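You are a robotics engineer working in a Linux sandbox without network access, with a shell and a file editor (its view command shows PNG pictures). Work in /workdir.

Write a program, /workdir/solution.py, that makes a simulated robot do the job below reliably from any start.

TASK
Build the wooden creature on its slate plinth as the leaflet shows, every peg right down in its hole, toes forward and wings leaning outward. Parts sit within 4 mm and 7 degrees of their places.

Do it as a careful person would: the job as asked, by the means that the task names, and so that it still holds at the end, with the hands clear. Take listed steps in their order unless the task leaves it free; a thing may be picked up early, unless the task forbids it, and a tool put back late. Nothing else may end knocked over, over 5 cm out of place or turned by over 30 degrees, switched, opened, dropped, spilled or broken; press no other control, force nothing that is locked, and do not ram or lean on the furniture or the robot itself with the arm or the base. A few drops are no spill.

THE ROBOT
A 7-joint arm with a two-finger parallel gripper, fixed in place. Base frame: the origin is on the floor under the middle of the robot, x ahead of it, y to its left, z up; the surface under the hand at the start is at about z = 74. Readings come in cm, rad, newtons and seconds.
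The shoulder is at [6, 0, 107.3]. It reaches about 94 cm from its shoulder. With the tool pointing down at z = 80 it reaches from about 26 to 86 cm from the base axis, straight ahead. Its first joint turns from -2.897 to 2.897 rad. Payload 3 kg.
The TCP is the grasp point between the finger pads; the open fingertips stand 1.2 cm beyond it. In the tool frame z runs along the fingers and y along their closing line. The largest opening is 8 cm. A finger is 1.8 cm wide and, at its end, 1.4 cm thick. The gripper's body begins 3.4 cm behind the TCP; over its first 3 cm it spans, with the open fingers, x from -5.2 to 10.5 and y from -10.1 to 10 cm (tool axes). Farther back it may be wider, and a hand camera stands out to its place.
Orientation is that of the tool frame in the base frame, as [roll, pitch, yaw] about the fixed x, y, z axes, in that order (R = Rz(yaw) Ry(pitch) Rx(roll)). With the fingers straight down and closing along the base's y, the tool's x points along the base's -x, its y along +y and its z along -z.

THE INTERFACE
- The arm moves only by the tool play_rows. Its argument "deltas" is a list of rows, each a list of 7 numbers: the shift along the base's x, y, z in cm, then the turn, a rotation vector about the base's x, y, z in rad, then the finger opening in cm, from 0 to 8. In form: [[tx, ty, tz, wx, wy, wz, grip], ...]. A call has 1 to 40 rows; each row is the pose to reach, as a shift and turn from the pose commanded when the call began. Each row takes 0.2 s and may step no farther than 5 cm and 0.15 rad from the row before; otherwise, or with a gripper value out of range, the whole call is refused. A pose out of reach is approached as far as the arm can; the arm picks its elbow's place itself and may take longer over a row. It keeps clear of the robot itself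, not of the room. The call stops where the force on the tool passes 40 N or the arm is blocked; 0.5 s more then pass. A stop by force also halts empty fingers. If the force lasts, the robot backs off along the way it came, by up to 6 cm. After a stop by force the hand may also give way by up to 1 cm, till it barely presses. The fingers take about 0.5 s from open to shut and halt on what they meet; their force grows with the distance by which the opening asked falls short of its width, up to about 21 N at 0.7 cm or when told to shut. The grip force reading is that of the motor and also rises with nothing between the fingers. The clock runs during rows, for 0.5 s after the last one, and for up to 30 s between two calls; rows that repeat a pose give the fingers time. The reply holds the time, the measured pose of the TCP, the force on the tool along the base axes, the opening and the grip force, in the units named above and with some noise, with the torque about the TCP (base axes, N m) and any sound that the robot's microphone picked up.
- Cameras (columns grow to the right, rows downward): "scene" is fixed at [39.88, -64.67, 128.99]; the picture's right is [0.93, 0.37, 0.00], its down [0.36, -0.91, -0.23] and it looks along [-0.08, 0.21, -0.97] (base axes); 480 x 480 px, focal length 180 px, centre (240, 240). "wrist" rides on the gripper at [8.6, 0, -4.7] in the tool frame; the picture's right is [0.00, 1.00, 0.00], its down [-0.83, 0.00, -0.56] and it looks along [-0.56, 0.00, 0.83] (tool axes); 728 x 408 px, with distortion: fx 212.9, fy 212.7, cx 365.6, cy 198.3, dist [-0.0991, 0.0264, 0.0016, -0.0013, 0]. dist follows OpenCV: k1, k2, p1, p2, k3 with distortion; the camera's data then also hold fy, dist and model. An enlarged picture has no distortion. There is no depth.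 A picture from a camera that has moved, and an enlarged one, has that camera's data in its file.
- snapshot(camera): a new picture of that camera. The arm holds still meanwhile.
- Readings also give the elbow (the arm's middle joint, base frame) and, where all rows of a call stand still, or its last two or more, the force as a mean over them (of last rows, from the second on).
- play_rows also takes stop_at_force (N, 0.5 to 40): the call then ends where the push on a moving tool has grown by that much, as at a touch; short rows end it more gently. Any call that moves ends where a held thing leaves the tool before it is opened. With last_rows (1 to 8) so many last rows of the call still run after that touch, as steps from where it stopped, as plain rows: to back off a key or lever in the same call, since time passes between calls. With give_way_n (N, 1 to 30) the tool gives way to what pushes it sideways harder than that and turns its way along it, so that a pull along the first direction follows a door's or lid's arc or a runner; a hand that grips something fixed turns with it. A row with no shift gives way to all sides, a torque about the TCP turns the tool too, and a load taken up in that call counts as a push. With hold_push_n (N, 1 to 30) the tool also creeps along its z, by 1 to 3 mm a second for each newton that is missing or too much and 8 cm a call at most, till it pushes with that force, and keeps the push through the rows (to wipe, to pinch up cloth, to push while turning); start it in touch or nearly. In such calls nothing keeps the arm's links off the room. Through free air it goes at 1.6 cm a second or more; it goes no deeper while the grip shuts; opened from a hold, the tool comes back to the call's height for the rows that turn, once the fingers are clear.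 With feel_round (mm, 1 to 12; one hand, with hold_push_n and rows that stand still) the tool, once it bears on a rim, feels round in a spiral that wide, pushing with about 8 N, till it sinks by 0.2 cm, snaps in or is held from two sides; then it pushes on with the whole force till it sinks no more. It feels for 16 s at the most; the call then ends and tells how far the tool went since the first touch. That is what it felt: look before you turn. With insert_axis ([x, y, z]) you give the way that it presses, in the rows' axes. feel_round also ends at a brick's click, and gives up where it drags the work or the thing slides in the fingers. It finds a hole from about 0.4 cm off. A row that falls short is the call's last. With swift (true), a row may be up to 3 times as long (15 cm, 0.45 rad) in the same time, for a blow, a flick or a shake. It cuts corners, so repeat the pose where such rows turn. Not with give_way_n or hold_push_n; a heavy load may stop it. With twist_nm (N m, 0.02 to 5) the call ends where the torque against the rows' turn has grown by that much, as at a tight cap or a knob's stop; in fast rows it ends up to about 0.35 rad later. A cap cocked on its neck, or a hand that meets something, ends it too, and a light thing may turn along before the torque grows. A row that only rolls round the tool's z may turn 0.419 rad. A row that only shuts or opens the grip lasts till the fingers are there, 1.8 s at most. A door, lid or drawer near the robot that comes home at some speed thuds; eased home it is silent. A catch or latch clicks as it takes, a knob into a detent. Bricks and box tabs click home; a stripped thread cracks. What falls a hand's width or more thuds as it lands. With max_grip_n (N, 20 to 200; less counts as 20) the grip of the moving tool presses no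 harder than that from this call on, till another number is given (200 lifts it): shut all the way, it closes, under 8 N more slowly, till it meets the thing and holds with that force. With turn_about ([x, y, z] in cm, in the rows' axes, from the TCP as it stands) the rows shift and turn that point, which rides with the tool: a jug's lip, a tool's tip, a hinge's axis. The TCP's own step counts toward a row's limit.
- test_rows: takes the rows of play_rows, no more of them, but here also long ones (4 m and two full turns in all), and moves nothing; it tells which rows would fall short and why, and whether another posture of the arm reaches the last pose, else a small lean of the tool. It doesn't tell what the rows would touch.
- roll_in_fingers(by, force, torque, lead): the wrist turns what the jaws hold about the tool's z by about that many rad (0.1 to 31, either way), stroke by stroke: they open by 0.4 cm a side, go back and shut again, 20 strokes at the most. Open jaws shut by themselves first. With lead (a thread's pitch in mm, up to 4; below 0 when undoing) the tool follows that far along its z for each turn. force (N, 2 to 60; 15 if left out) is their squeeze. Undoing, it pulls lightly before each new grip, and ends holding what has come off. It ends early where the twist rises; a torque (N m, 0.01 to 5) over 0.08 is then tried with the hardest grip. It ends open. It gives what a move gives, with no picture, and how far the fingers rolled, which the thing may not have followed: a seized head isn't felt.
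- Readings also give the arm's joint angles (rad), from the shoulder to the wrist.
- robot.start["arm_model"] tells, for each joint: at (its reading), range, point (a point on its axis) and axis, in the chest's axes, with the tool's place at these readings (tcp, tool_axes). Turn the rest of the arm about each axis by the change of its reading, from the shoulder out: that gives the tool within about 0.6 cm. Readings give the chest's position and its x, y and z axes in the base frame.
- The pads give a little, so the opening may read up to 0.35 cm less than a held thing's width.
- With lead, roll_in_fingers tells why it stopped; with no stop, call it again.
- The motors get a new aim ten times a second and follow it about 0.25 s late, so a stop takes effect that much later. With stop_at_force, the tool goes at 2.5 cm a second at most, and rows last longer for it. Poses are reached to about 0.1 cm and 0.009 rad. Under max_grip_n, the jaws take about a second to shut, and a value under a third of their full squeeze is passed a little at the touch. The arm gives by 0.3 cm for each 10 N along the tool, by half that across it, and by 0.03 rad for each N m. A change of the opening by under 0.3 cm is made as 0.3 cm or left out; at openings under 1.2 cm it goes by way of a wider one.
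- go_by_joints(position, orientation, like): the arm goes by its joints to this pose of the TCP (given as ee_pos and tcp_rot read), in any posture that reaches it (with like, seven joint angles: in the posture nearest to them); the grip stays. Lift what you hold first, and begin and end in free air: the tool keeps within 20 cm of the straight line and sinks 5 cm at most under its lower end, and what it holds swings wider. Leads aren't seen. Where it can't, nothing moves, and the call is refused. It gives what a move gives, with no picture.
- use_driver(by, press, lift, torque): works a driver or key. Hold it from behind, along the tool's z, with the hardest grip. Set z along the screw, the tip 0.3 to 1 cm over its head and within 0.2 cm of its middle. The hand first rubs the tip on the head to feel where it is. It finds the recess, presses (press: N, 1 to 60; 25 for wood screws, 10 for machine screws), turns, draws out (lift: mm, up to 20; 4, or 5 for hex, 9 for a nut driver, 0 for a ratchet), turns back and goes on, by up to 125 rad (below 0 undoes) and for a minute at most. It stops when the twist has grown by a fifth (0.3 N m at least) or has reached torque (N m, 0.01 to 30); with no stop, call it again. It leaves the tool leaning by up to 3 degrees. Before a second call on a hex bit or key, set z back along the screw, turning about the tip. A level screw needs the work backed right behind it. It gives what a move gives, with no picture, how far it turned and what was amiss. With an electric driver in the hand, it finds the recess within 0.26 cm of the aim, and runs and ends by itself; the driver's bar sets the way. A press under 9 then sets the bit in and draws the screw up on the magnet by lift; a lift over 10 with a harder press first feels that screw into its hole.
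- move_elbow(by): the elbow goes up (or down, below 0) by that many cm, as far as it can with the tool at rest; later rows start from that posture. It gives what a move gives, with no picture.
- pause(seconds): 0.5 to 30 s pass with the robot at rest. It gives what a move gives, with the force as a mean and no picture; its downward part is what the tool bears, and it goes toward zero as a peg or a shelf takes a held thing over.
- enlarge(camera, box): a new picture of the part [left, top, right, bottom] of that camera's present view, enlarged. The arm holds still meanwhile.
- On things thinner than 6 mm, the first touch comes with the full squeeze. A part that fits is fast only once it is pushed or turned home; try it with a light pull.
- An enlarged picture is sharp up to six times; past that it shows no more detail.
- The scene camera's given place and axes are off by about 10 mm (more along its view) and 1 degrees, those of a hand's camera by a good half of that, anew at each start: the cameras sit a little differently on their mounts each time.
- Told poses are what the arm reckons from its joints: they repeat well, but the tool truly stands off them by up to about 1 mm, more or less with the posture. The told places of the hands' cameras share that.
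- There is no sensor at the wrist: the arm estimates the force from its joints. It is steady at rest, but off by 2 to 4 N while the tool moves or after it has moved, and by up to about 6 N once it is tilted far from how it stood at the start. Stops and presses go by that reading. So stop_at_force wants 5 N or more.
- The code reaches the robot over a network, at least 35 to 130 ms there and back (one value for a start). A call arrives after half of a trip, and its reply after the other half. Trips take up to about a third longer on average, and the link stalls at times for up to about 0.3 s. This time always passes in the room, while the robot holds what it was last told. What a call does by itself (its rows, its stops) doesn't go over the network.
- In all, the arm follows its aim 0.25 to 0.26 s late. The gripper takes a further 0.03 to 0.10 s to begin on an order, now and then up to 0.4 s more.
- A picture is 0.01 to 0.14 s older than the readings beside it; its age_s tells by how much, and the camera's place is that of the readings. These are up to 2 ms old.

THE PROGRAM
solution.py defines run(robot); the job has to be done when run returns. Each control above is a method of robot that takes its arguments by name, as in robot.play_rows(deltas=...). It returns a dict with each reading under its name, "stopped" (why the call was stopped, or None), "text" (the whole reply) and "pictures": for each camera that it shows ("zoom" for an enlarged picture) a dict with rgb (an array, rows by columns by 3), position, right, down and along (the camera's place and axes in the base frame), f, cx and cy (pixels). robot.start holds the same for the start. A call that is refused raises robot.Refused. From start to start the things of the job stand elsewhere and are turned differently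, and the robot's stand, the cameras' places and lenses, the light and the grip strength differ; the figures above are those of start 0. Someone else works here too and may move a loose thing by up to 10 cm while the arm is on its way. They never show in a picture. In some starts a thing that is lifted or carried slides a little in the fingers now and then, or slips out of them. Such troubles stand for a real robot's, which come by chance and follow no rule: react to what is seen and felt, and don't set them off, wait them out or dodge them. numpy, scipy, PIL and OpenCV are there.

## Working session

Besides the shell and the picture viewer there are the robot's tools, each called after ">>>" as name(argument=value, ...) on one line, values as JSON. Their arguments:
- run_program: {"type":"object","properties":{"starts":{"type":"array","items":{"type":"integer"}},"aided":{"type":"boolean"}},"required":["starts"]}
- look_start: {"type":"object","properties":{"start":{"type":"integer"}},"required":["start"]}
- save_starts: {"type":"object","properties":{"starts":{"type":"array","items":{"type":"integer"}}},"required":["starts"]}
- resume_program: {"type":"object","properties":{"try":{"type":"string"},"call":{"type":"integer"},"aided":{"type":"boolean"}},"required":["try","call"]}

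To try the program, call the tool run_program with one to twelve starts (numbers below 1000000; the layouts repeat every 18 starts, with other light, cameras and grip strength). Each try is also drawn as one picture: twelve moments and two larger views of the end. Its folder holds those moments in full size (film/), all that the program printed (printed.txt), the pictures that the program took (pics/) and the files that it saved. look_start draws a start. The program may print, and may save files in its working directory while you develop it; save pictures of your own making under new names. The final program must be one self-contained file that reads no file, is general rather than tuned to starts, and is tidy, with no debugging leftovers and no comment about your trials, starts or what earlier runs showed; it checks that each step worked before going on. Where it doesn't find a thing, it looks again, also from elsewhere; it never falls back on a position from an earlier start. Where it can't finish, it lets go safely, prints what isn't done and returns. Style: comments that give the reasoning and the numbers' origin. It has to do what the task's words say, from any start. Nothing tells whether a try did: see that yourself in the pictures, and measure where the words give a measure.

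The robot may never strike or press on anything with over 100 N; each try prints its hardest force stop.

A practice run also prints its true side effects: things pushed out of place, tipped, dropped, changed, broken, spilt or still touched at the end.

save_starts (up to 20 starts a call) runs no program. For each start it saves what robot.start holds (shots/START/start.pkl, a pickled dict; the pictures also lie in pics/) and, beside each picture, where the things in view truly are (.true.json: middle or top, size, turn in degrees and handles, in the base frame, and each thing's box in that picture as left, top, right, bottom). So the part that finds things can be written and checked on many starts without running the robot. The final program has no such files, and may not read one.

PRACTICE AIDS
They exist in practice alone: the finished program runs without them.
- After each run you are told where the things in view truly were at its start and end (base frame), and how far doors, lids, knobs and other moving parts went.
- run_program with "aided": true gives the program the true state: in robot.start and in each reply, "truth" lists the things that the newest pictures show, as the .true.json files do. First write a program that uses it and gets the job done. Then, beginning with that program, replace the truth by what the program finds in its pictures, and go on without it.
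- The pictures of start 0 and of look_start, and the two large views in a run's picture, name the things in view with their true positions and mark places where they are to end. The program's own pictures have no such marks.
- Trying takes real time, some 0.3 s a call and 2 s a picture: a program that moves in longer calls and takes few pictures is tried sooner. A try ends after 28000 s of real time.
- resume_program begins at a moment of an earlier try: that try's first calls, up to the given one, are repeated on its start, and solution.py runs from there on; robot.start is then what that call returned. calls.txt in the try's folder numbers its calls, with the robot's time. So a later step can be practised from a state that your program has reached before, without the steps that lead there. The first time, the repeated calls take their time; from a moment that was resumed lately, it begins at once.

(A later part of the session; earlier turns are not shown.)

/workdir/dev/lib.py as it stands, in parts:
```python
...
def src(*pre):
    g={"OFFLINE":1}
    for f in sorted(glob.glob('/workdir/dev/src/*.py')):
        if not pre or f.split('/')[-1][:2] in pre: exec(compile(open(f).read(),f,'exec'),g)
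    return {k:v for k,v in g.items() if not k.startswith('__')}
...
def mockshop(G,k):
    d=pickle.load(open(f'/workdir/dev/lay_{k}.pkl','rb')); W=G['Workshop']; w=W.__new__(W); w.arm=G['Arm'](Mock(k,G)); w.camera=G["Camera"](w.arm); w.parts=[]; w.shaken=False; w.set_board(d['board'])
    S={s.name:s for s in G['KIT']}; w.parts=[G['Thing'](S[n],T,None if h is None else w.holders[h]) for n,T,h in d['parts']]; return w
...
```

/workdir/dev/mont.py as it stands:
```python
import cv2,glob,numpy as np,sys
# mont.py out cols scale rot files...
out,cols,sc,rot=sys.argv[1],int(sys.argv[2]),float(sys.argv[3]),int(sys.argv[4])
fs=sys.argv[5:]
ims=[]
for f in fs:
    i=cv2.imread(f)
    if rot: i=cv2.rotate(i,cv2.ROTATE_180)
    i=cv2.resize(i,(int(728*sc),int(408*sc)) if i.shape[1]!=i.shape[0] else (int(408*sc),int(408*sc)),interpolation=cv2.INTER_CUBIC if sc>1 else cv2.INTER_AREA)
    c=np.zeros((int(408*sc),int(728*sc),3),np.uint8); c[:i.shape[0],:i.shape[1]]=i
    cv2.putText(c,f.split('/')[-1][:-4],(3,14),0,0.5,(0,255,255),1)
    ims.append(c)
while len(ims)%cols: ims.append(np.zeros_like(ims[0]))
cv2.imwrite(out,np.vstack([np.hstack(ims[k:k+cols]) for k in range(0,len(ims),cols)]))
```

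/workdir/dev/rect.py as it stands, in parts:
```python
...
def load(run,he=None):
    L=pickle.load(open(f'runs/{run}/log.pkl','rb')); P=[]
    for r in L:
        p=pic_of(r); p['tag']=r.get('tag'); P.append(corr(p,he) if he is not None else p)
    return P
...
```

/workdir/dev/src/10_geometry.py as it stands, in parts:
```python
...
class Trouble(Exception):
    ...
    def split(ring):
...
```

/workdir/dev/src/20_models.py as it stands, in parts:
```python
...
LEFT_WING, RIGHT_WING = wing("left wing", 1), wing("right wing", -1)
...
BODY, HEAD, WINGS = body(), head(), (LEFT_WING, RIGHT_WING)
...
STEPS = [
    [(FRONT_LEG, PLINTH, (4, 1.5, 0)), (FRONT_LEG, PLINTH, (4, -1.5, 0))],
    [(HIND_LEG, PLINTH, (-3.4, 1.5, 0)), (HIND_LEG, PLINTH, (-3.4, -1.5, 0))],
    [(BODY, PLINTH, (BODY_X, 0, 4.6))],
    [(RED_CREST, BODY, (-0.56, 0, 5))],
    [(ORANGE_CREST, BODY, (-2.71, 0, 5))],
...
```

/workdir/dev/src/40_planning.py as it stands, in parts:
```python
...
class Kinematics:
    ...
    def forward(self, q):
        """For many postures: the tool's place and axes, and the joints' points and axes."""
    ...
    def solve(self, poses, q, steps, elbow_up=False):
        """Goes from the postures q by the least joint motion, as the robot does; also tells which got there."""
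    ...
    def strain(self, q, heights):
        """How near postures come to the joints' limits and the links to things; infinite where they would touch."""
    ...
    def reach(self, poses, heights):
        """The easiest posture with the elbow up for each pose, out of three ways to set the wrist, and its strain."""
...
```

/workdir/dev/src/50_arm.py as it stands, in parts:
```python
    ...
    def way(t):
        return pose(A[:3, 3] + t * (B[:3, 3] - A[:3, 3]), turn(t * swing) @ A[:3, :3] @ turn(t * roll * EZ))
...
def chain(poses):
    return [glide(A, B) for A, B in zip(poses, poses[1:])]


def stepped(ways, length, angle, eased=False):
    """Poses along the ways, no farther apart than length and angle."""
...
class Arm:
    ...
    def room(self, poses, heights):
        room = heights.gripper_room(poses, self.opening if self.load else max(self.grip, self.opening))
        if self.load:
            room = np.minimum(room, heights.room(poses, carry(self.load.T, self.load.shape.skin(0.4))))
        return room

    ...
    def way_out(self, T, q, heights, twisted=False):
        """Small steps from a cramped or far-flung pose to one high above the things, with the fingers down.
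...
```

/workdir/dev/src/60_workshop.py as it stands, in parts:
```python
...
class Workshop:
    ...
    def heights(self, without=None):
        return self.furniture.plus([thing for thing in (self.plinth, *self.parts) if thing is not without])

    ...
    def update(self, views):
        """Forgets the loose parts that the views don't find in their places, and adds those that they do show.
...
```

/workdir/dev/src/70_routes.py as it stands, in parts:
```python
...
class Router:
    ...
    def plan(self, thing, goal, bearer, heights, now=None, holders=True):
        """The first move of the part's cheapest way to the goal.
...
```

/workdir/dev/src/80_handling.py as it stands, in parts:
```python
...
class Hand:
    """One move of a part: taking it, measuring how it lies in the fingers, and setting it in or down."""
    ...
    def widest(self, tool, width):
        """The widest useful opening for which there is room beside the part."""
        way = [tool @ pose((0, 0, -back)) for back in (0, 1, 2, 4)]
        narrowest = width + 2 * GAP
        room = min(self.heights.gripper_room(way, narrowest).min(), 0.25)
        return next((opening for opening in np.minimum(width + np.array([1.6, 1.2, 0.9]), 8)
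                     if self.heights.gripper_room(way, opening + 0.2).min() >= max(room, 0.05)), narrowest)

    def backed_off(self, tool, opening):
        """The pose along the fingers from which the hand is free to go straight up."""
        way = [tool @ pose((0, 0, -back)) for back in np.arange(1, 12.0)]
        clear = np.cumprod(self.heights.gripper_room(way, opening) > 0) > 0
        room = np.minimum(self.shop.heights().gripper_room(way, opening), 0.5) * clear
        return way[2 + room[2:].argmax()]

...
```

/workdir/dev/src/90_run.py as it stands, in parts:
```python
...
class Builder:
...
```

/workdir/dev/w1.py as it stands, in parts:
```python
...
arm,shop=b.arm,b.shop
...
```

View /workdir/dev/t.png

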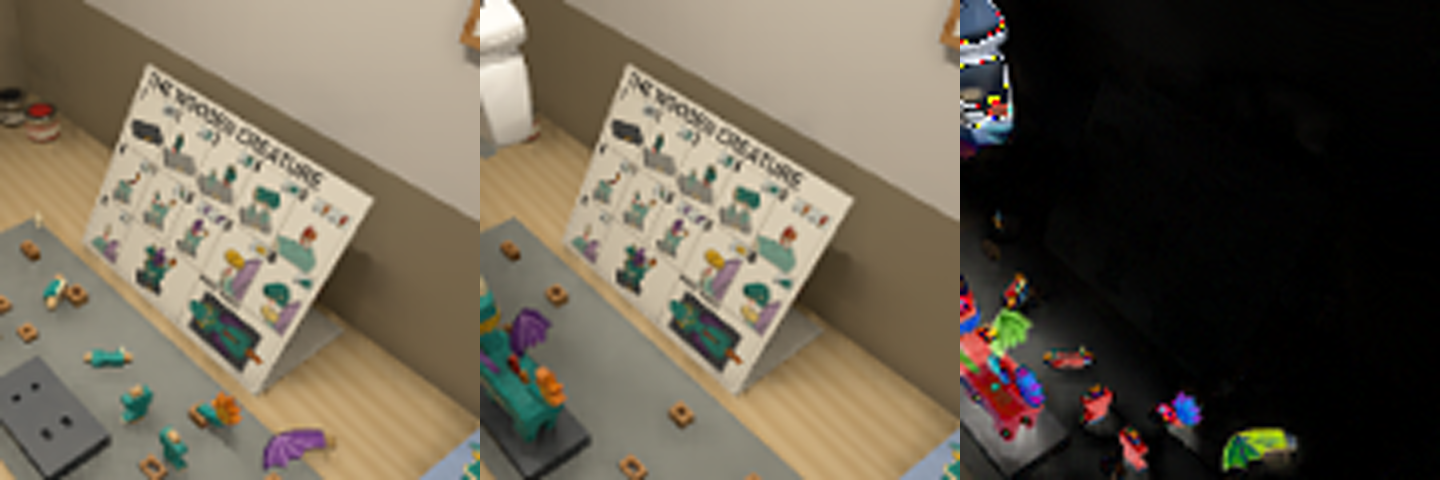

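```bash
cd /workdir/runs; python - <<'EOF'
import glob,numpy as np,cv2
for d in sorted(glob.glob('05[2-6]_start*')):
    a,b=[cv2.imread(f) for f in (sorted(glob.glob(d+'/film/*'))[0],sorted(glob.glob(d+'/film/*'))[-1])]
    if d[-3:] in('403','406','411'):
        box=lambda im:np.float32(cv2.cvtColor(im,6))[150:180,330:355]
        print(d,np.round(cv2.phaseCorrelate(box(a),box(b))[0],2))
EOF
cd 056_start501; sed -n 615,640p calls.txt | tr '\n' ';'; ls film; cat /workdir/dev/rt2.py; for r in ../040_start87 ../046_start231; do grep -n -A14 "MOVE left wing" $r/log.txt | head -30 | cut -c1-170; done; cd pics; python /workdir/dev/mont.py /workdir/dev/t.png 2 1 0 624_zoom.png 636_zoom.png 640_zoom.png ../film/08_847s.png
```

```text
052_start403 [0.74 0.03]
053_start406 [0.51 0.05]
053_start411 [0.48 0.02]
615 774.5 s test_rows;616 776.9 s play_rows;617 777.0 s enlarge;618 777.1 s test_rows;619 781.9 s play_rows;620 782.0 s test_rows;621 782.1 s test_rows;622 788.2 s go_by_joints;623 792.4 s play_rows;624 792.4 s enlarge;625 801.6 s play_rows;626 801.8 s test_rows;627 807.5 s play_rows;628 809.0 s play_rows;629 809.1 s enlarge;630 810.3 s play_rows;631 812.3 s play_rows;632 813.0 s play_rows;633 813.8 s play_rows;634 814.6 s play_rows;635 815.3 s play_rows;636 816.5 s play_rows;637 818.9 s play_rows;638 818.9 s enlarge;639 819.1 s test_rows;640 820.7 s play_rows;00_0s.png
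01_36s.png
02_98s.png
03_151s.png
04_221s.png
05_318s.png
06_440s.png
07_612s.png
08_847s.png
09_995s.png
10_1164s.png
11_1339s.png
# rt2.py K...: plays the planning through offline, with perfect moves
from lib import *
import time
G=src(); G0=G['Builder'].build.__globals__; globals().update(G); G0['log']=lambda *a: print(' ',k,*a) if 'in the way' in a[0] else None
for k in sys.argv[1:]:
    w=mockshop(G,int(k)); B=Builder(w); R=B.router; t0=time.time(); out=[]
    def fake(thing,views,move):
        out.append((thing.shape.name,move))
        if not np.isfinite(move.cost): raise Trouble('NONE')
        thing.T,thing.into=move.goal if move.firm else shifted(move.goal,-spare(thing.shape,move.into)*EZ),move.into
    def seat_it(thing,seat): thing.seat=seat
    B.move=fake; B.inspect=lambda t:None; B.check_seat=seat_it; n=0
    while B.open_seats():
        thing,seat=B.next_job(); out.clear()
        try:
            if seat: B.install(thing,seat)
            else: B.checked.add(thing); B.make_way(thing)
        except Trouble: pass
        n+=len(out)
        if out and (len(out)>1 or out[0][1].cost>6.5 or not seat): print(k,'' if seat else 'EARLY',thing.shape.name,' | '.join(('' if nm==thing.shape.name else nm+' ')+m.dev for nm,m in out),flush=True)
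        if seat and not thing.seat: print(k,'FAILED',thing.shape.name); thing.T,thing.seat,thing.into=B.goal(seat)[1],seat,None
    print(k,'moves',n,'time',round(time.time()-t0),flush=True)
202:[530] MOVE left wing 13.9 p-1 w4.3 g1.5 t11/63 c1.2/1.8 holder
203-[534]   before grasp 0.95 ([-0.02, -0.03, 0.03], [-0.001, -0.0, 0.001])
204-[537]   at grasp ([-0.02, -0.01, 0.01], [-0.003, -0.001, -0.002]) [-0.2  0.9 -1.4]
205-[538]   shut 4.11 4.26 [-0.1  0.8 -1.4]
206-[540]   in hand 0.88 ([0.02, -0.02, -0.03], [0.017, 0.004, 0.006]) 4.11
207-[540]   slid? 0.88 ([0.03, -0.02, -0.03], [0.016, 0.004, 0.01]) 
208-[544]   in hand 0.92 ([0.01, 0.05, 0.02], [0.005, 0.002, -0.001]) 4.11
209-[544]   bearer 1.0 ([0.01, 0.0, 0.01], [-0.001, 0.0, -0.001])
210-[549]   over hole ([0.0, -0.09, 2.08], [0.003, 0.002, 0.006]) [-1.1  2.4  0.2]
211-[550]   down ([0.01, -0.01, 0.03], [0.004, 0.001, 0.006]) [-0.5  1.7  1.8] 
212-[551]   in hand 0.95 ([0.05, -0.02, 0.0], [0.001, -0.0, -0.002]) 4.11
213-[551]   seen ([-0.03, 0.01, 0.07], [0.003, 0.0, 0.008])
214-[552]   opened 5.9 [-0.6  1.7  0. ]
215-[556]     elbow [ 0.3   0.1  -0.01] [0.04 0.  ] 
216-[562]     elbow [-0.27 -0.27 -0.  ] [0.01 0.  ] 
--
220:[567] MOVE left wing 5.2 p0 w0.6 g1.3 t27/27 c0.9/0.5 body
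221-[572]     elbow [-0.34 -0.15  0.07] [0.04 0.  ] 
222-[574]   before grasp 0.94 ([-0.01, -0.08, 0.01], [-0.009, -0.001, 0.002])
223-[580]   at grasp ([-0.04, -0.01, 0.0], [0.008, 0.003, 0.003]) [-0.3 -0.9 -0.7]
224-[581]   shut 0.57 0.58 [-1.8 -1.1 -0.8]
225-[583]   in hand 0.86 ([-0.02, 0.02, 0.03], [0.001, -0.002, -0.007]) 0.57
226-[583]   slid? 0.86 ([0.06, -0.06, 0.43], [0.011, 0.028, 0.001]) 
227-[587]   in hand 0.97 ([-0.0, -0.01, -0.01], [0.001, -0.001, 0.005]) 0.57
228-[587]   bearer 0.93 ([-0.01, -0.01, -0.01], [0.003, 0.001, -0.001])
229-[592]   over hole ([0.06, -0.02, 2.1], [0.002, 0.003, 0.005]) [-0.1 -0.2 -1.8]
230-[593]   down ([0.05, 0.01, 0.06], [0.0, 0.003, 0.006]) [-0.1 -0.3  1.3] 
231-[594]   in hand 0.88 ([-0.0, -0.02, -0.0], [-0.006, -0.007, -0.003]) 0.57
232-[594]   slid? 0.88 ([-0.02, -0.02, 0.01], [-0.008, -0.011, 0.0]) 
233-[594]   seen ([0.09, 0.03, 0.06], [0.007, -0.004, 0.009])
181:[497] MOVE left wing 14.0 p-1 w4.2 g1.9 t12/63 c0.6/1.8 holder
182-[501]   before grasp 0.96 ([-0.03, 0.02, 0.03], [0.003, 0.0, 0.002])
183-[505]   at grasp ([0.01, 0.03, -0.02], [-0.005, -0.002, 0.004]) [-0.7  0.6 -1.4]
184-[506]   shut 4.12 4.24 [-0.8  0.7 -1.4]
185-[508]   in hand 0.9 ([-0.03, -0.03, -0.01], [-0.002, 0.003, -0.004]) 4.12
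186-[508]   slid? 0.9 ([-0.03, -0.03, -0.02], [-0.002, 0.003, -0.005]) 
187-[510]   drawn in 8.1 0.2
188-[514]   in hand 0.89 ([0.04, 0.01, 0.01], [0.002, 0.003, 0.001]) 4.12
189-[514]   slid? 0.89 ([0.03, 0.01, -0.03], [0.002, 0.004, -0.0]) 
190-[514]   bearer 1.0 ([-0.01, -0.06, 0.0], [0.0, 0.0, -0.0])
191-[519]   over hole ([0.03, -0.02, 2.02], [0.001, 0.001, 0.002]) [-2.   0.4 -2.1]
192-[520]   down ([-0.02, -0.04, 0.03], [-0.001, 0.001, 0.003]) [-1.8  1.  -2.6] 
193-[521]   in hand 0.9 ([-0.02, 0.0, 0.01], [0.008, 0.007, -0.002]) 4.11
194-[521]   slid? 0.9 ([-0.0, 0.0, 0.02], [0.002, 0.007, -0.008]) 
195-[521]   seen ([-0.03, -0.02, 0.01], [0.002, 0.004, 0.013])
--
200:[533] MOVE left wing 5.2 p0 w0.6 g1.4 t34/34 c0.7/0.5 body
201-[538]     elbow [-0.16 -0.16  0.07] [0.01 0.  ] 
202-[540]   before grasp 0.94 ([-0.0, -0.0, -0.02], [0.005, 0.003, -0.0])
203-[546]   at grasp ([-0.01, -0.07, -0.03], [-0.001, -0.004, -0.0]) [ 0.4 -3.   0.5]
204-[547]   shut 0.58 0.58 [-0.1 -2.7  0.8]
205-[549]   in hand 0.95 ([-0.01, -0.0, 0.02], [-0.008, 0.001, 0.003]) 0.58
206-[551]   drawn in 3.3 0.2
207-[552]     by way out
208-[555]     by joints
209-[556]     bend 0
210-[558]   in hand 0.97 ([-0.01, -0.01, -0.03], [0.001, 0.002, -0.001]) 0.58
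211-[558]   bearer 0.93 ([0.04, 0.0, -0.01], [0.002, 0.001, 0.007])
212-[563]   over hole ([-0.06, -0.06, 2.15], [0.005, -0.0, 0.004]) [-0.6  0.7 -2. ]
213-[564]   down ([-0.01, 0.01, -0.0], [0.005, -0.0, 0.004]) [-0.7  0.2  1.3] 
```

View /workdir/dev/t.png

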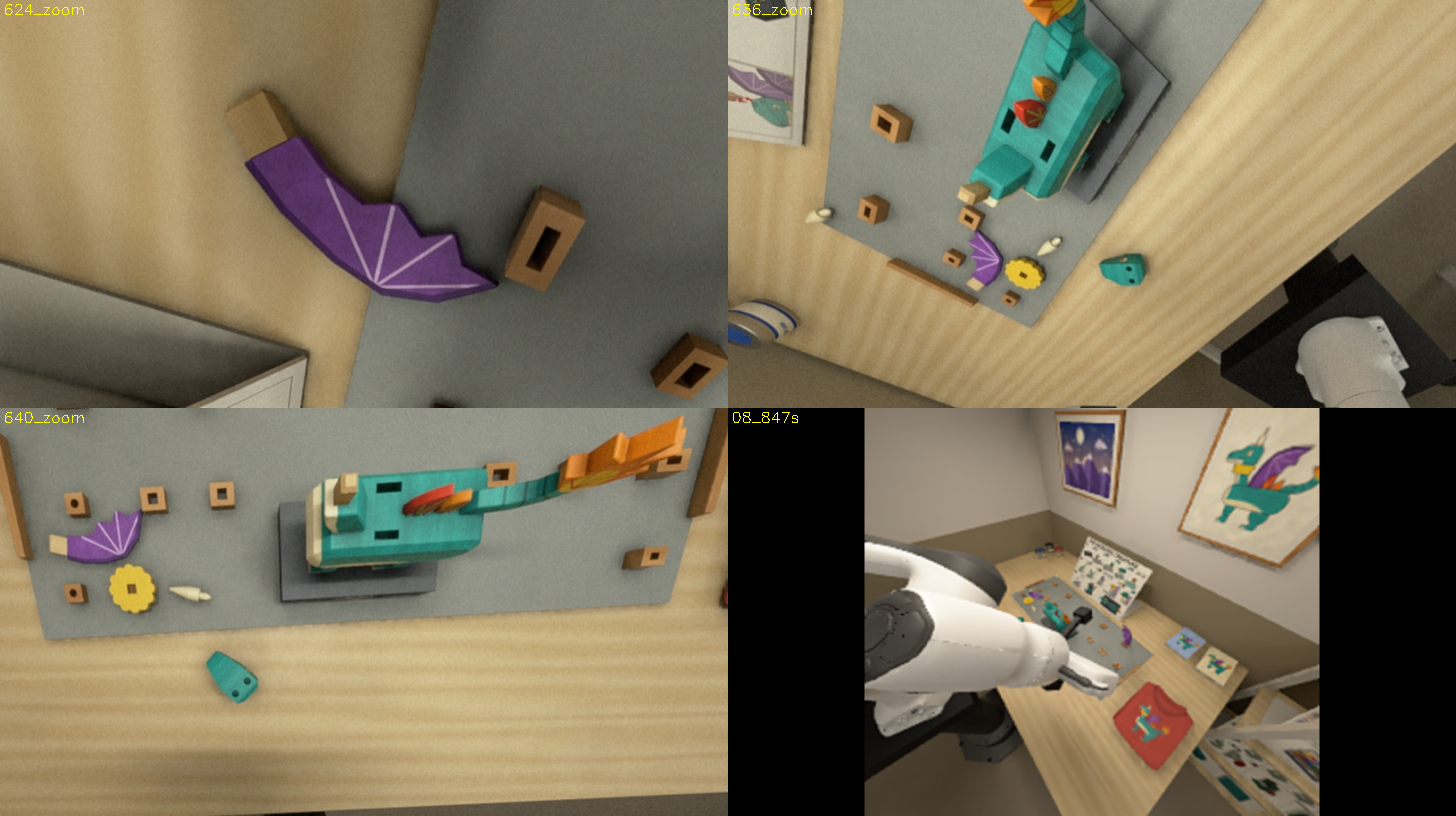

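```bash
cd /workdir/runs/056_start501; python - <<'EOF'
import glob,json
ks=sorted(int(f.split('/')[1].split('_')[0]) for f in glob.glob('pics/*_zoom.json'))
C=[l.split() for l in open('calls.txt')]; E=[i for i,c in enumerate(C) if c[3]=='enlarge']; print(len(ks),len(E),ks[-1],len(C))
i=ks.index(624)
for c in C[E[i-2]:E[i+2]+1]: print(*c)
print(json.load(open('pics/000_scene.json')))
for k in ks[i-2:i+2]: print(k,json.load(open(f'pics/{k}_zoom.json')))
EOF
cd /workdir; grep -l "on its way (stopped in row [0-9]*: the force" runs/0[345]*/printed.txt | head; grep -h "on its way (stopped in row [0-9]*: the force" runs/0[345]*/printed.txt | cut -c1-130; ls -d runs/0[345]* | wc -l
```

```text
229 229 1082 1027
574 695.3 s enlarge
575 695.4 s test_rows
576 700.6 s play_rows
577 700.7 s enlarge
578 700.8 s test_rows
579 704.6 s play_rows
580 704.6 s enlarge
581 713.8 s play_rows
582 718.5 s play_rows
583 720.5 s go_by_joints
584 725.8 s play_rows
585 727.9 s play_rows
586 728.1 s test_rows
587 729.7 s play_rows
588 730.0 s test_rows
589 733.1 s play_rows
590 734.2 s move_elbow
591 734.3 s enlarge
592 734.5 s test_rows
593 736.9 s play_rows
594 737.8 s move_elbow
595 737.9 s enlarge
{'position': [40.6, -49.28, 145.27], 'right': [0.7704, -0.6376, 0.0], 'down': [-0.4981, -0.6018, -0.6244], 'along': [0.3981, 0.481, -0.7811], 'f': 185.3, 'cx': 240.0, 'cy': 240.0, 'age_s': 0.103}
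618 {'position': [84.05, -17.65, 92.39], 'right': [-0.3484, -0.9373, 0.006], 'down': [-0.9079, 0.3391, 0.2465], 'along': [-0.233, 0.0805, -0.9692], 'f': 397.0, 'cx': 93.1, 'cy': 342.7, 'age_s': 0.107}
621 {'position': [71.35, -24.62, 87.1], 'right': [-0.4135, 0.9105, -0.0009], 'down': [0.7529, 0.3426, 0.5619], 'along': [0.5119, 0.2317, -0.8272], 'f': 351.1, 'cx': 561.2, 'cy': 214.1, 'age_s': 0.098}
624 {'position': [77.98, -35.57, 89.02], 'right': [-0.9109, -0.4127, 0.0006], 'down': [-0.341, 0.7534, 0.5622], 'along': [-0.2325, 0.5118, -0.8271], 'f': 350.7, 'cx': 534.6, 'cy': 295.0, 'age_s': 0.093}
636 {'position': [49.09, -14.12, 112.95], 'right': [-0.7436, -0.6686, 0.0003], 'down': [-0.5521, 0.6142, 0.5639], 'along': [-0.3772, 0.4192, -0.8258], 'f': 278.5, 'cx': 490.4, 'cy': 288.6, 'age_s': 0.098}
runs/056_start501/printed.txt
Setback: the arm was stopped on its way (stopped in row 21: the force on the tool passed its limit at 45 N (the readings are from 
132
```

```bash
cd /workdir/dev; cat > k3.py <<'EOF'
from lib import *
G=src(); globals().update(G)
w=mockshop(G,15); B=Builder(w); R=B.router
for st in STEPS:
    if st[0][0] in WINGS: break
    for seat in st:
        t=next(p for p in w.parts if p.shape is seat[0] and not p.seat); _,t.T,t.into=B.goal(seat); t.seat=seat
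t=next(p for p in w.parts if p.shape is LEFT_WING); seat=next(s for s in st if s[0] is LEFT_WING)
_,goal,bearer=B.goal(seat); m=R.plan(t,goal,bearer,w.heights(without=t)); print(m.dev)
h=Hand(w,t,m); tool=t.T@m.on_part; op=h.widest(tool,m.width); w.arm.grip=w.arm.opening=op; pre=h.backed_off(tool,op); H=w.heights(); K=w.arm.kinematics
print(tool,pre[:3,3],op)
q=K.reach([pre],H)[0]; way,post=w.arm.way_out(pre,q[0],H); print(len(way),len(stepped(chain(way[::-1]),2.5,.13)))
for T in way:
    q,_=K.solve(T[None],q,6); p,Rr,points,axes=K.forward(q)
    print(T[:3,3].round(1),T[:3,2].round(2),T[:3,0].round(2),w.arm.room([T],H),q[0].round(2),K.strain(q,H).round(1))
EOF
timeout 170 python k3.py
```

```text
13.3 p-1 w4.3 g1.6 t46/34 c1.6/0.7 holder
[[  0.656  -0.35    0.669  80.941]
 [ -0.245  -0.937  -0.25  -26.707]
 [  0.714   0.     -0.7    76.166]
 [  0.      0.      0.      1.   ]] [ 78.935 -25.956  78.266] 5.851526832580566
21 20
[ 78.9 -26.   78.3] [ 0.67 -0.25 -0.7 ] [ 0.66 -0.24  0.71] [0.9] [-0.58  1.07  0.16  1.3  -2.03 -0.   -1.31] [0.9]
[ 77.6 -25.5  79.7] [ 0.67 -0.25 -0.7 ] [ 0.66 -0.24  0.71] [1.8] [-0.61  1.    0.2   1.38 -2.13  0.02 -1.23] [0.9]
[ 76.3 -25.   81.1] [ 0.59 -0.22 -0.78] [ 0.73 -0.27  0.63] [1.8] [-0.42  0.88 -0.06  1.63 -1.16 -0.11 -2.04] [0.6]
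[ 75.1 -24.6  82.7] [ 0.59 -0.22 -0.78] [ 0.73 -0.27  0.63] [1.8] [-0.39  0.82 -0.1   1.7  -1.18 -0.13 -2.  ] [0.2]
[ 73.9 -24.1  84.2] [ 0.59 -0.22 -0.78] [ 0.73 -0.27  0.63] [1.1] [-0.37  0.76 -0.13  1.76 -1.19 -0.15 -1.98] [0.2]
[ 72.6 -23.7  85.6] [ 0.49 -0.18 -0.85] [ 0.8  -0.3   0.53] [1.1] [-0.77  0.71  0.36  1.84 -1.12  0.14 -2.26] [0.6]
[ 71.3 -23.2  87. ] [ 0.39 -0.15 -0.91] [ 0.85 -0.32  0.42] [1.8] [-0.9   0.68  0.54  1.89 -0.93  0.32 -2.47] [0.1]
[ 69.9 -22.7  88.5] [ 0.39 -0.15 -0.91] [ 0.85 -0.32  0.42] [1.8] [-0.93  0.62  0.56  1.96 -0.91  0.31 -2.48] [0.1]
[ 68.6 -22.2  89.9] [ 0.39 -0.15 -0.91] [ 0.85 -0.32  0.42] [1.8] [-0.97  0.56  0.59  2.02 -0.89  0.3  -2.49] [0.1]
[ 67.3 -21.8  91.3] [ 0.39 -0.15 -0.91] [ 0.85 -0.32  0.42] [1.8] [-1.01  0.5   0.63  2.08 -0.86  0.3  -2.51] [0.1]
[ 65.9 -21.3  92.7] [ 0.29 -0.11 -0.95] [ 0.89 -0.33  0.31] [1.8] [-1.11  0.47  0.76  2.08 -0.69  0.47 -2.65] [0.1]
[ 64.6 -20.8  94.1] [ 0.29 -0.11 -0.95] [ 0.89 -0.33  0.31] [1.8] [-1.16  0.41  0.82  2.14 -0.64  0.47 -2.68] [0.]
[ 63.3 -20.3  95.5] [ 0.29 -0.11 -0.95] [ 0.89 -0.33  0.31] [1.8] [-1.23  0.35  0.88  2.19 -0.57  0.46 -2.73] [0.]
[ 62.7 -20.1  97.4] [ 0.18 -0.07 -0.98] [ 0.92 -0.34  0.19] [1.8] [-1.28  0.33  0.96  2.13 -0.45  0.67 -2.82] [0.]
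[ 62.7 -20.1  99.4] [ 0.18 -0.07 -0.98] [ 0.92 -0.34  0.19] [1.8] [-1.31  0.3   1.    2.12 -0.39  0.7  -2.86] [0.]
[ 62.7 -20.1 101.4] [ 0.18 -0.07 -0.98] [ 0.92 -0.34  0.19] [1.8] [-1.35  0.26  1.04  2.1  -0.34  0.74 -2.89] [0.]
[ 62.7 -20.1 103.4] [ 0.18 -0.07 -0.98] [ 0.92 -0.34  0.19] [1.8] [-1.38  0.22  1.08  2.08 -0.28  0.78 -2.93] [0.]
[ 62.7 -20.1 105.4] [ 0.18 -0.07 -0.98] [ 0.92 -0.34  0.19] [1.8] [-1.41  0.18  1.11  2.06 -0.23  0.82 -2.97] [0.]
[ 62.7 -20.1 107.4] [ 0.18 -0.07 -0.98] [ 0.92 -0.34  0.19] [1.8] [-1.44  0.14  1.13  2.03 -0.18  0.86 -3.  ] [0.]
[ 62.7 -20.1 109.4] [ 0.18 -0.07 -0.98] [ 0.92 -0.34  0.19] [1.8] [-1.46  0.11  1.15  2.01 -0.13  0.9  -3.03] [0.]
[ 61.4 -19.7 110.8] [ 0.18 -0.07 -0.98] [ 0.92 -0.34  0.19] [1.8] [-1.53 -0.02  1.18  2.03  0.02  0.92 -3.14] [0.]
```

>>> run_program(starts=[506,507,508,509,510,511])

```text
start 506: the program ran to its end; ended at 1297 s after 996 calls; force stops 1, the hardest at 87 N; side effects: none; picture: runs/057_start506/film.png
truly, at the start (base frame, cm): slim front leg middle [65.4, 10.1, 75.3], turned 0.0 degrees; slim front leg middle [66.0, 37.8, 75.3], turned -135.0 degrees; big hind leg middle [68.2, 1.3, 78.0], turned -101.0 degrees; big hind leg middle [71.9, -4.0, 78.0], turned 75.0 degrees; creature body middle [56.0, -8.5, 77.1], turned -90.0 degrees; creature neck middle [73.8, 46.4, 75.8], turned -49.0 degrees; plumed tail middle [75.0, -3.8, 79.7], turned -90.0 degrees; red crest middle [65.0, -20.1, 77.1], turned -90.0 degrees; orange crest middle [56.0, -20.6, 76.6], turned -90.0 degrees; left wing middle [79.9, -12.1, 74.6], turned -168.0 degrees; right wing middle [77.7, 36.7, 75.1], turned 130.0 degrees; yellow ruff middle [56.0, 37.5, 75.9], turned -90.0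 degrees; creature head middle [60.5, 26.8, 76.3], turned -78.0 degrees; cream horn middle [50.4, 38.2, 75.1], turned 103.0 degrees; cream horn middle [67.5, 30.5, 75.3], turned -41.0 degrees; slate plinth middle [58.5, 12.0, 75.9], turned -90.0 degrees
truly, at the end (base frame, cm): slim front leg middle [56.9, 16.1, 79.4], turned -90.0 degrees; big hind leg middle [60.0, 8.6, 79.4], turned -89.0 degrees; big hind leg middle [57.0, 8.5, 79.4], turned -89.0 degrees; creature body middle [58.5, 12.0, 84.3], turned -89.0 degrees; creature neck middle [58.4, 16.9, 88.5], turned -90.0 degrees; plumed tail middle [58.6, 4.3, 90.0], turned -89.0 degrees; red crest middle [58.5, 11.2, 87.5], turned -89.0 degrees; orange crest middle [58.5, 9.1, 87.0], turned -89.0 degrees; left wing middle [55.7, 11.3, 89.8], turned -89.0 degrees; right wing middle [61.3, 11.4, 89.8], turned -89.0 degrees; yellow ruff middle [58.5, 17.8, 90.4], turned -90.0 degrees; creature head middle [58.4, 19.3, 92.5], turned -90.0 degrees; cream horn middle [59.4, 17.5, 95.3], turned -32.0 degrees; cream horn middle [57.4, 17.5, 95.3], turned -80.0 degrees; slate plinth middle [58.5, 12.0, 75.9], turned -90.0 degrees; model parts board middle [66.0, 12.0, 75.2], turned -90.0 degrees
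Setback: the hand was jolted as it closed on the left wing
The creature is built.

start 507: the program ran to its end; ended at 1442 s after 1105 calls; force stops 0; side effects: none; picture: runs/057_start507/film.png
truly, at the start (base frame, cm): slim front leg middle [67.7, -4.1, 75.3], turned 49.0 degrees; slim front leg middle [70.9, 30.9, 75.3], turned 29.0 degrees; big hind leg middle [74.8, 9.9, 78.0], turned -25.0 degrees; big hind leg middle [80.1, -15.8, 78.0], turned -43.0 degrees; creature body middle [56.0, -13.6, 77.1], turned -90.0 degrees; creature neck middle [70.7, 23.5, 75.8], turned -2.0 degrees; plumed tail middle [75.0, -8.8, 79.7], turned -90.0 degrees; red crest middle [65.0, -25.1, 77.1], turned -90.0 degrees; orange crest middle [56.0, -25.6, 76.6], turned -90.0 degrees; left wing middle [76.0, -2.6, 74.9], turned -138.0 degrees; right wing middle [64.1, 34.8, 75.7], turned 0.0 degrees; yellow ruff middle [56.0, 32.5, 75.9], turned -90.0 degrees; creature head middle [44.1, 33.5, 75.7], turned -77.0 degrees; cream horn middle [60.8, 27.7, 75.3], turned -61.0 degrees; slate plinth middle [58.5, 7.0, 75.9], turned -90.0 degrees
truly, at the end (base frame, cm): slim front leg middle [57.0, 11.1, 79.4], turned -90.0 degrees; big hind leg middle [60.0, 3.5, 79.4], turned -90.0 degrees; big hind leg middle [57.0, 3.6, 79.4], turned -90.0 degrees; creature body middle [58.5, 6.9, 84.3], turned -90.0 degrees; plumed tail middle [58.6, -0.7, 90.0], turned -90.0 degrees; red crest middle [58.5, 6.2, 87.5], turned -90.0 degrees; orange crest middle [58.5, 4.1, 87.0], turned -89.0 degrees; left wing middle [55.7, 6.1, 89.8], turned -90.0 degrees; right wing middle [61.3, 6.3, 89.8], turned -90.0 degrees; yellow ruff middle [58.5, 12.8, 90.4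], turned -90.0 degrees; creature head middle [58.5, 14.2, 92.5], turned -90.0 degrees; cream horn middle [59.5, 12.5, 95.3], turned -20.0 degrees; cream horn middle [57.4, 12.5, 95.3], turned 154.0 degrees; slate plinth middle [58.5, 7.0, 75.9], turned -90.0 degrees; model parts board middle [66.0, 7.0, 75.2], turned -90.0 degrees; creature leaflet middle [93.5, 12.0, 87.3], turned -90.0 degrees
Setback: the left wing slipped out of the fingers
Setback: the arm was stopped as it changed its posture (the held thing left the tool; the commanded pose is now the measured one)
The creature is built.

start 508: the program ran to its end; ended at 1308 s after 997 calls; force stops 0; side effects: none; picture: runs/057_start508/film.png
truly, at the start (base frame, cm): slim front leg middle [70.9, -1.2, 75.3], turned -178.0 degrees; slim front leg middle [76.7, 10.9, 75.3], turned 24.0 degrees; big hind leg middle [80.7, -22.6, 78.0], turned 83.0 degrees; big hind leg middle [78.1, -0.8, 78.0], turned 79.0 degrees; creature body middle [56.0, -28.5, 77.1], turned -90.0 degrees; creature neck middle [67.4, 26.4, 75.8], turned 68.0 degrees; plumed tail middle [75.0, -23.8, 79.7], turned -90.0 degrees; red crest middle [65.0, -40.1, 77.1], turned -90.0 degrees; left wing middle [82.4, -31.6, 74.7], turned 179.0 degrees; right wing middle [80.6, 21.9, 75.1], turned -4.0 degrees; yellow ruff middle [56.0, 17.5, 75.9], turned -90.0 degrees; creature head middle [55.0, 9.5, 76.3], turned -169.0 degrees; cream horn middle [51.7, 24.8, 75.3], turned -55.0 degrees; cream horn middle [71.6, 15.9, 75.3], turned -176.0 degrees; slate plinth middle [58.5, -8.0, 75.9], turned -90.0 degrees
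truly, at the end (base frame, cm): creature body middle [58.5, -8.0, 84.3], turned -90.0 degrees; creature neck middle [58.5, -3.0, 88.5], turned -90.0 degrees; plumed tail middle [58.5, -15.7, 90.0], turned -90.0 degrees; red crest middle [58.5, -8.8, 87.5], turned -90.0 degrees; orange crest middle [58.5, -10.9, 87.0], turned -90.0 degrees; left wing middle [55.7, -8.7, 89.8], turned -90.0 degrees; right wing middle [61.3, -8.7, 89.8], turned -90.0 degrees; yellow ruff middle [58.5, -2.0, 90.4], turned -90.0 degrees; creature head middle [58.5, -0.6, 92.4], turned -90.0 degrees; cream horn middle [57.4, -2.2, 95.3], turned -53.0 degrees; cream horn middle [59.5, -2.3, 95.3], turned -54.0 degrees; slate plinth middle [58.5, -8.0, 75.9], turned -90.0 degrees; model parts board middle [66.0, -8.0, 75.2], turned -90.0 degrees
Setback: the left wing did not come up freely
The creature is built.

start 509: the program ran to its end; ended at 1337 s after 965 calls; force stops 0; side effects: none; picture: runs/057_start509/film.png
truly, at the start (base frame, cm): slim front leg middle [79.6, 17.9, 75.3], turned 69.0 degrees; slim front leg middle [70.2, 26.8, 75.3], turned 64.0 degrees; big hind leg middle [79.1, -4.8, 78.0], turned 104.0 degrees; big hind leg middle [73.1, 2.9, 78.0], turned 67.0 degrees; creature body middle [56.0, -18.6, 77.1], turned -90.0 degrees; creature neck middle [61.9, 33.4, 75.8], turned -143.0 degrees; plumed tail middle [75.0, -13.8, 79.7], turned -90.0 degrees; red crest middle [65.0, -30.1, 77.1], turned -90.0 degrees; orange crest middle [56.0, -30.6, 76.6], turned -90.0 degrees; left wing middle [81.7, -25.1, 74.6], turned -142.0 degrees; right wing middle [79.0, 26.1, 74.8], turned -94.0 degrees; yellow ruff middle [56.0, 27.5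, 75.9], turned -90.0 degrees; creature head middle [47.6, 3.7, 75.9], turned 27.0 degrees; cream horn middle [51.1, 22.9, 75.3], turned -43.0 degrees; cream horn middle [63.9, 19.4, 75.3], turned -99.0 degrees; slate plinth middle [58.5, 2.0, 75.9], turned -90.0 degrees
truly, at the end (base frame, cm): slim front leg middle [57.0, 6.1, 79.4], turned -90.0 degrees; big hind leg middle [57.0, -1.5, 79.4], turned -90.0 degrees; creature body middle [58.5, 1.9, 84.3], turned -90.0 degrees; plumed tail middle [58.5, -5.7, 90.0], turned -90.0 degrees; left wing middle [55.7, 1.3, 89.8], turned -90.0 degrees; right wing middle [61.4, 1.3, 89.8], turned -90.0 degrees; yellow ruff middle [58.5, 7.8, 90.4], turned -90.0 degrees; creature head middle [47.6, 3.7, 75.9], turned 27.0 degrees; cream horn middle [51.1, 22.9, 75.3], turned -43.0 degrees; cream horn middle [63.9, 19.4, 75.3], turned -99.0 degrees; slate plinth middle [58.5, 2.0, 75.9], turned -90.0 degrees; model parts board middle [66.0, 2.0, 75.2], turned -90.0 degrees
Setback: the arm was stopped on its way (stopped in row 12: the held thing left the tool; the commanded pose is now the measured one)
Setback: the fingers did not close on the left wing as they should
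Setback: the arm was stopped on its way up (None)
Setback: the arm finds no way
Setback: the arm finds no way
Setback: the arm finds no way
Setback: the arm finds no way
Setback: the arm finds no way
Setback: the arm finds no way
Setback: the arm finds no way
Setback: the arm finds no way
Setback: the arm finds no way
Setback: the arm finds no way
Setback: the arm finds no way
Setback: the arm finds no way
Setback: the arm finds no way
Setback: the arm finds no way
Setback: the arm finds no way
Setback: the arm finds no way
Setback: the arm finds no way
Setback: the arm finds no way
Setback: the arm finds no way
Setback: the arm finds no way
Setback: the arm finds no way
Setback: the arm finds no way
The hand could not be withdrawn: the arm finds no way
Not built in: head, horn, horn.

start 510: the program ran to its end; ended at 1164 s after 878 calls; force stops 0; side effects: none; picture: runs/057_start510/film.png
truly, at the start (base frame, cm): slim front leg middle [78.4, -1.2, 75.3], turned 56.0 degrees; slim front leg middle [65.3, 18.7, 75.3], turned 91.0 degrees; big hind leg middle [67.9, -14.2, 78.0], turned -177.0 degrees; big hind leg middle [72.4, -27.0, 78.0], turned -39.0 degrees; creature body middle [56.0, -18.5, 77.1], turned -90.0 degrees; creature neck middle [71.7, 22.9, 75.8], turned -146.0 degrees; plumed tail middle [75.0, -13.8, 79.7], turned -90.0 degrees; red crest middle [65.0, -30.1, 77.1], turned -90.0 degrees; orange crest middle [56.0, -30.6, 76.6], turned -90.0 degrees; left wing middle [82.1, -24.9, 74.6], turned -103.0 degrees; right wing middle [77.8, 39.3, 75.1], turned -172.0 degrees; yellow ruff middle [56.0, 27.5, 75.9], turned -90.0 degrees; creature head middle [58.2, 18.9, 76.3], turned 34.0 degrees; cream horn middle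 [55.8, 41.5, 74.7], turned -176.0 degrees; cream horn middle [69.1, 35.3, 75.3], turned -114.0 degrees; slate plinth middle [58.5, 2.0, 75.9], turned -90.0 degrees
truly, at the end (base frame, cm): slim front leg middle [56.9, 6.1, 79.4], turned -90.0 degrees; big hind leg middle [57.0, -1.4, 79.4], turned -90.0 degrees; big hind leg middle [60.0, -1.4, 79.4], turned -90.0 degrees; creature body middle [58.4, 2.0, 84.3], turned -90.0 degrees; creature neck middle [58.4, 7.0, 88.5], turned -89.0 degrees; plumed tail middle [58.5, -5.7, 90.0], turned -90.0 degrees; red crest middle [58.5, 1.2, 87.5], turned -89.0 degrees; orange crest middle [58.5, -0.9, 87.0], turned -90.0 degrees; left wing middle [55.6, 1.2, 89.8], turned -90.0 degrees; right wing middle [61.3, 1.3, 89.8], turned -90.0 degrees; yellow ruff middle [58.4, 8.0, 90.4], turned -89.0 degrees; creature head middle [58.3, 9.4, 92.4], turned -87.0 degrees; cream horn middle [59.4, 7.8, 95.3], turned -34.0 degrees; cream horn middle [57.4, 7.7, 95.3], turned 12.0 degrees; slate plinth middle [58.5, 2.0, 75.9], turned -90.0 degrees; model parts board middle [66.0, 2.0, 75.2], turned -90.0 degrees
The creature is built.

start 511: the program ran to its end; ended at 1461 s after 1079 calls; force stops 0; side effects: none; picture: runs/057_start511/film.png
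truly, at the start (base frame, cm): slim front leg middle [75.9, -10.3, 75.3], turned -74.0 degrees; slim front leg middle [70.7, 27.4, 75.3], turned 85.0 degrees; big hind leg middle [68.8, -25.7, 78.0], turned 88.0 degrees; big hind leg middle [70.7, -2.7, 78.0], turned -100.0 degrees; creature body middle [56.0, -28.5, 77.1], turned -90.0 degrees; creature neck middle [79.0, 10.4, 75.8], turned 5.0 degrees; plumed tail middle [75.0, -23.8, 79.7], turned -90.0 degrees; red crest middle [65.0, -40.1, 77.1], turned -90.0 degrees; orange crest middle [56.0, -40.5, 76.6], turned -90.0 degrees; left wing middle [69.9, -32.4, 74.9], turned 9.0 degrees; right wing middle [68.3, 12.5, 74.9], turned -126.0 degrees; yellow ruff middle [56.0, 17.5, 75.9], turned -90.0 degrees; creature head middle [45.6, 22.2, 75.7], turned 9.0 degrees; cream horn middle [45.7, 29.9, 74.7], turned 96.0 degrees; slate plinth middle [58.5, -8.0, 75.9], turned -90.0 degrees; model parts board middle [66.0, -8.0, 75.2], turned -90.0 degrees
truly, at the end (base frame, cm): slim front leg middle [57.0, -3.9, 79.4], turned -90.0 degrees; big hind leg middle [57.0, -11.4, 79.4], turned -89.0 degrees; creature body middle [58.5, -8.0, 84.3], turned -90.0 degrees; plumed tail middle [58.6, -15.7, 90.0], turned -90.0 degrees; red crest middle [58.5, -8.8, 87.5], turned -90.0 degrees; orange crest middle [58.5, -10.9, 87.0], turned -90.0 degrees; left wing middle [55.7, -8.8, 89.8], turned -90.0 degrees; right wing middle [61.3, -8.7, 89.8], turned -90.0 degrees; yellow ruff middle [58.5, -2.2, 90.4], turned -90.0 degrees; creature head middle [58.5, -0.8, 92.5], turned -90.0 degrees; cream horn middle [59.5, -2.6, 95.3], turned -37.0 degrees; cream horn middle [57.5, -2.6, 95.3], turned 42.0 degrees;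 slate plinth middle [58.5, -8.0, 75.9], turned -90.0 degrees; model parts board middle [66.0, -8.0, 75.2], turned -90.0 degrees; creature leaflet middle [93.1, -3.0, 87.3], turned -91.0 degrees
Setback: the front leg is no longer where it was
Setback: the hand was jolted as it closed on the right wing
The creature is built.
```

```bash
cd /workdir; cd runs/057_start509; tail -22 calls.txt | tr '\n' ';'; fs=$(ls pics/*_zoom.png | sort -t/ -k2 -n | tail -3); echo $fs; for f in $fs; do cat ${f%.png}.json; echo; done; python - <<'EOF'
import cv2,glob
a=cv2.imread(sorted(glob.glob('film/*'))[-1]); cv2.imwrite('/tmp/last.png',a)
EOF
python /workdir/dev/mont.py /workdir/dev/t.png 2 1 0 $fs /tmp/last.png
```

```text
944 1304.8 s test_rows;945 1306.8 s play_rows;946 1307.0 s enlarge;947 1307.1 s test_rows;948 1308.8 s play_rows;949 1308.9 s enlarge;950 1309.3 s test_rows;951 1315.9 s play_rows;952 1316.1 s enlarge;953 1316.3 s test_rows;954 1321.1 s play_rows;955 1322.1 s move_elbow;956 1322.2 s test_rows;957 1323.8 s play_rows;958 1324.0 s enlarge;959 1324.2 s test_rows;960 1329.4 s play_rows;961 1330.3 s move_elbow;962 1330.5 s enlarge;963 1332.5 s play_rows;964 1335.9 s play_rows;965 1337.0 s play_rows;pics/1008_zoom.png pics/1014_zoom.png pics/1018_zoom.png
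{"position": [47.4, -3.64, 87.35], "right": [-0.6433, -0.7656, -0.0001], "down": [-0.6333, 0.5322, 0.5618], "along": [-0.43, 0.3616, -0.8272], "f": 436.0, "cx": 583.7, "cy": 318.6, "age_s": 0.02}
{"position": [38.0, 2.85, 85.69], "right": [-0.7665, 0.6421, 0.0005], "down": [0.5313, 0.6338, 0.5622], "along": [0.3608, 0.4312, -0.827], "f": 432.3, "cx": 625.8, "cy": 214.9, "age_s": 0.041}
{"position": [46.32, 10.8, 87.32], "right": [0.0877, -0.9961, -0.0007], "down": [-0.9649, -0.0851, 0.2486], "along": [-0.2477, -0.021, -0.9686], "f": 400.8, "cx": 96.8, "cy": 343.2, "age_s": 0.039}
```

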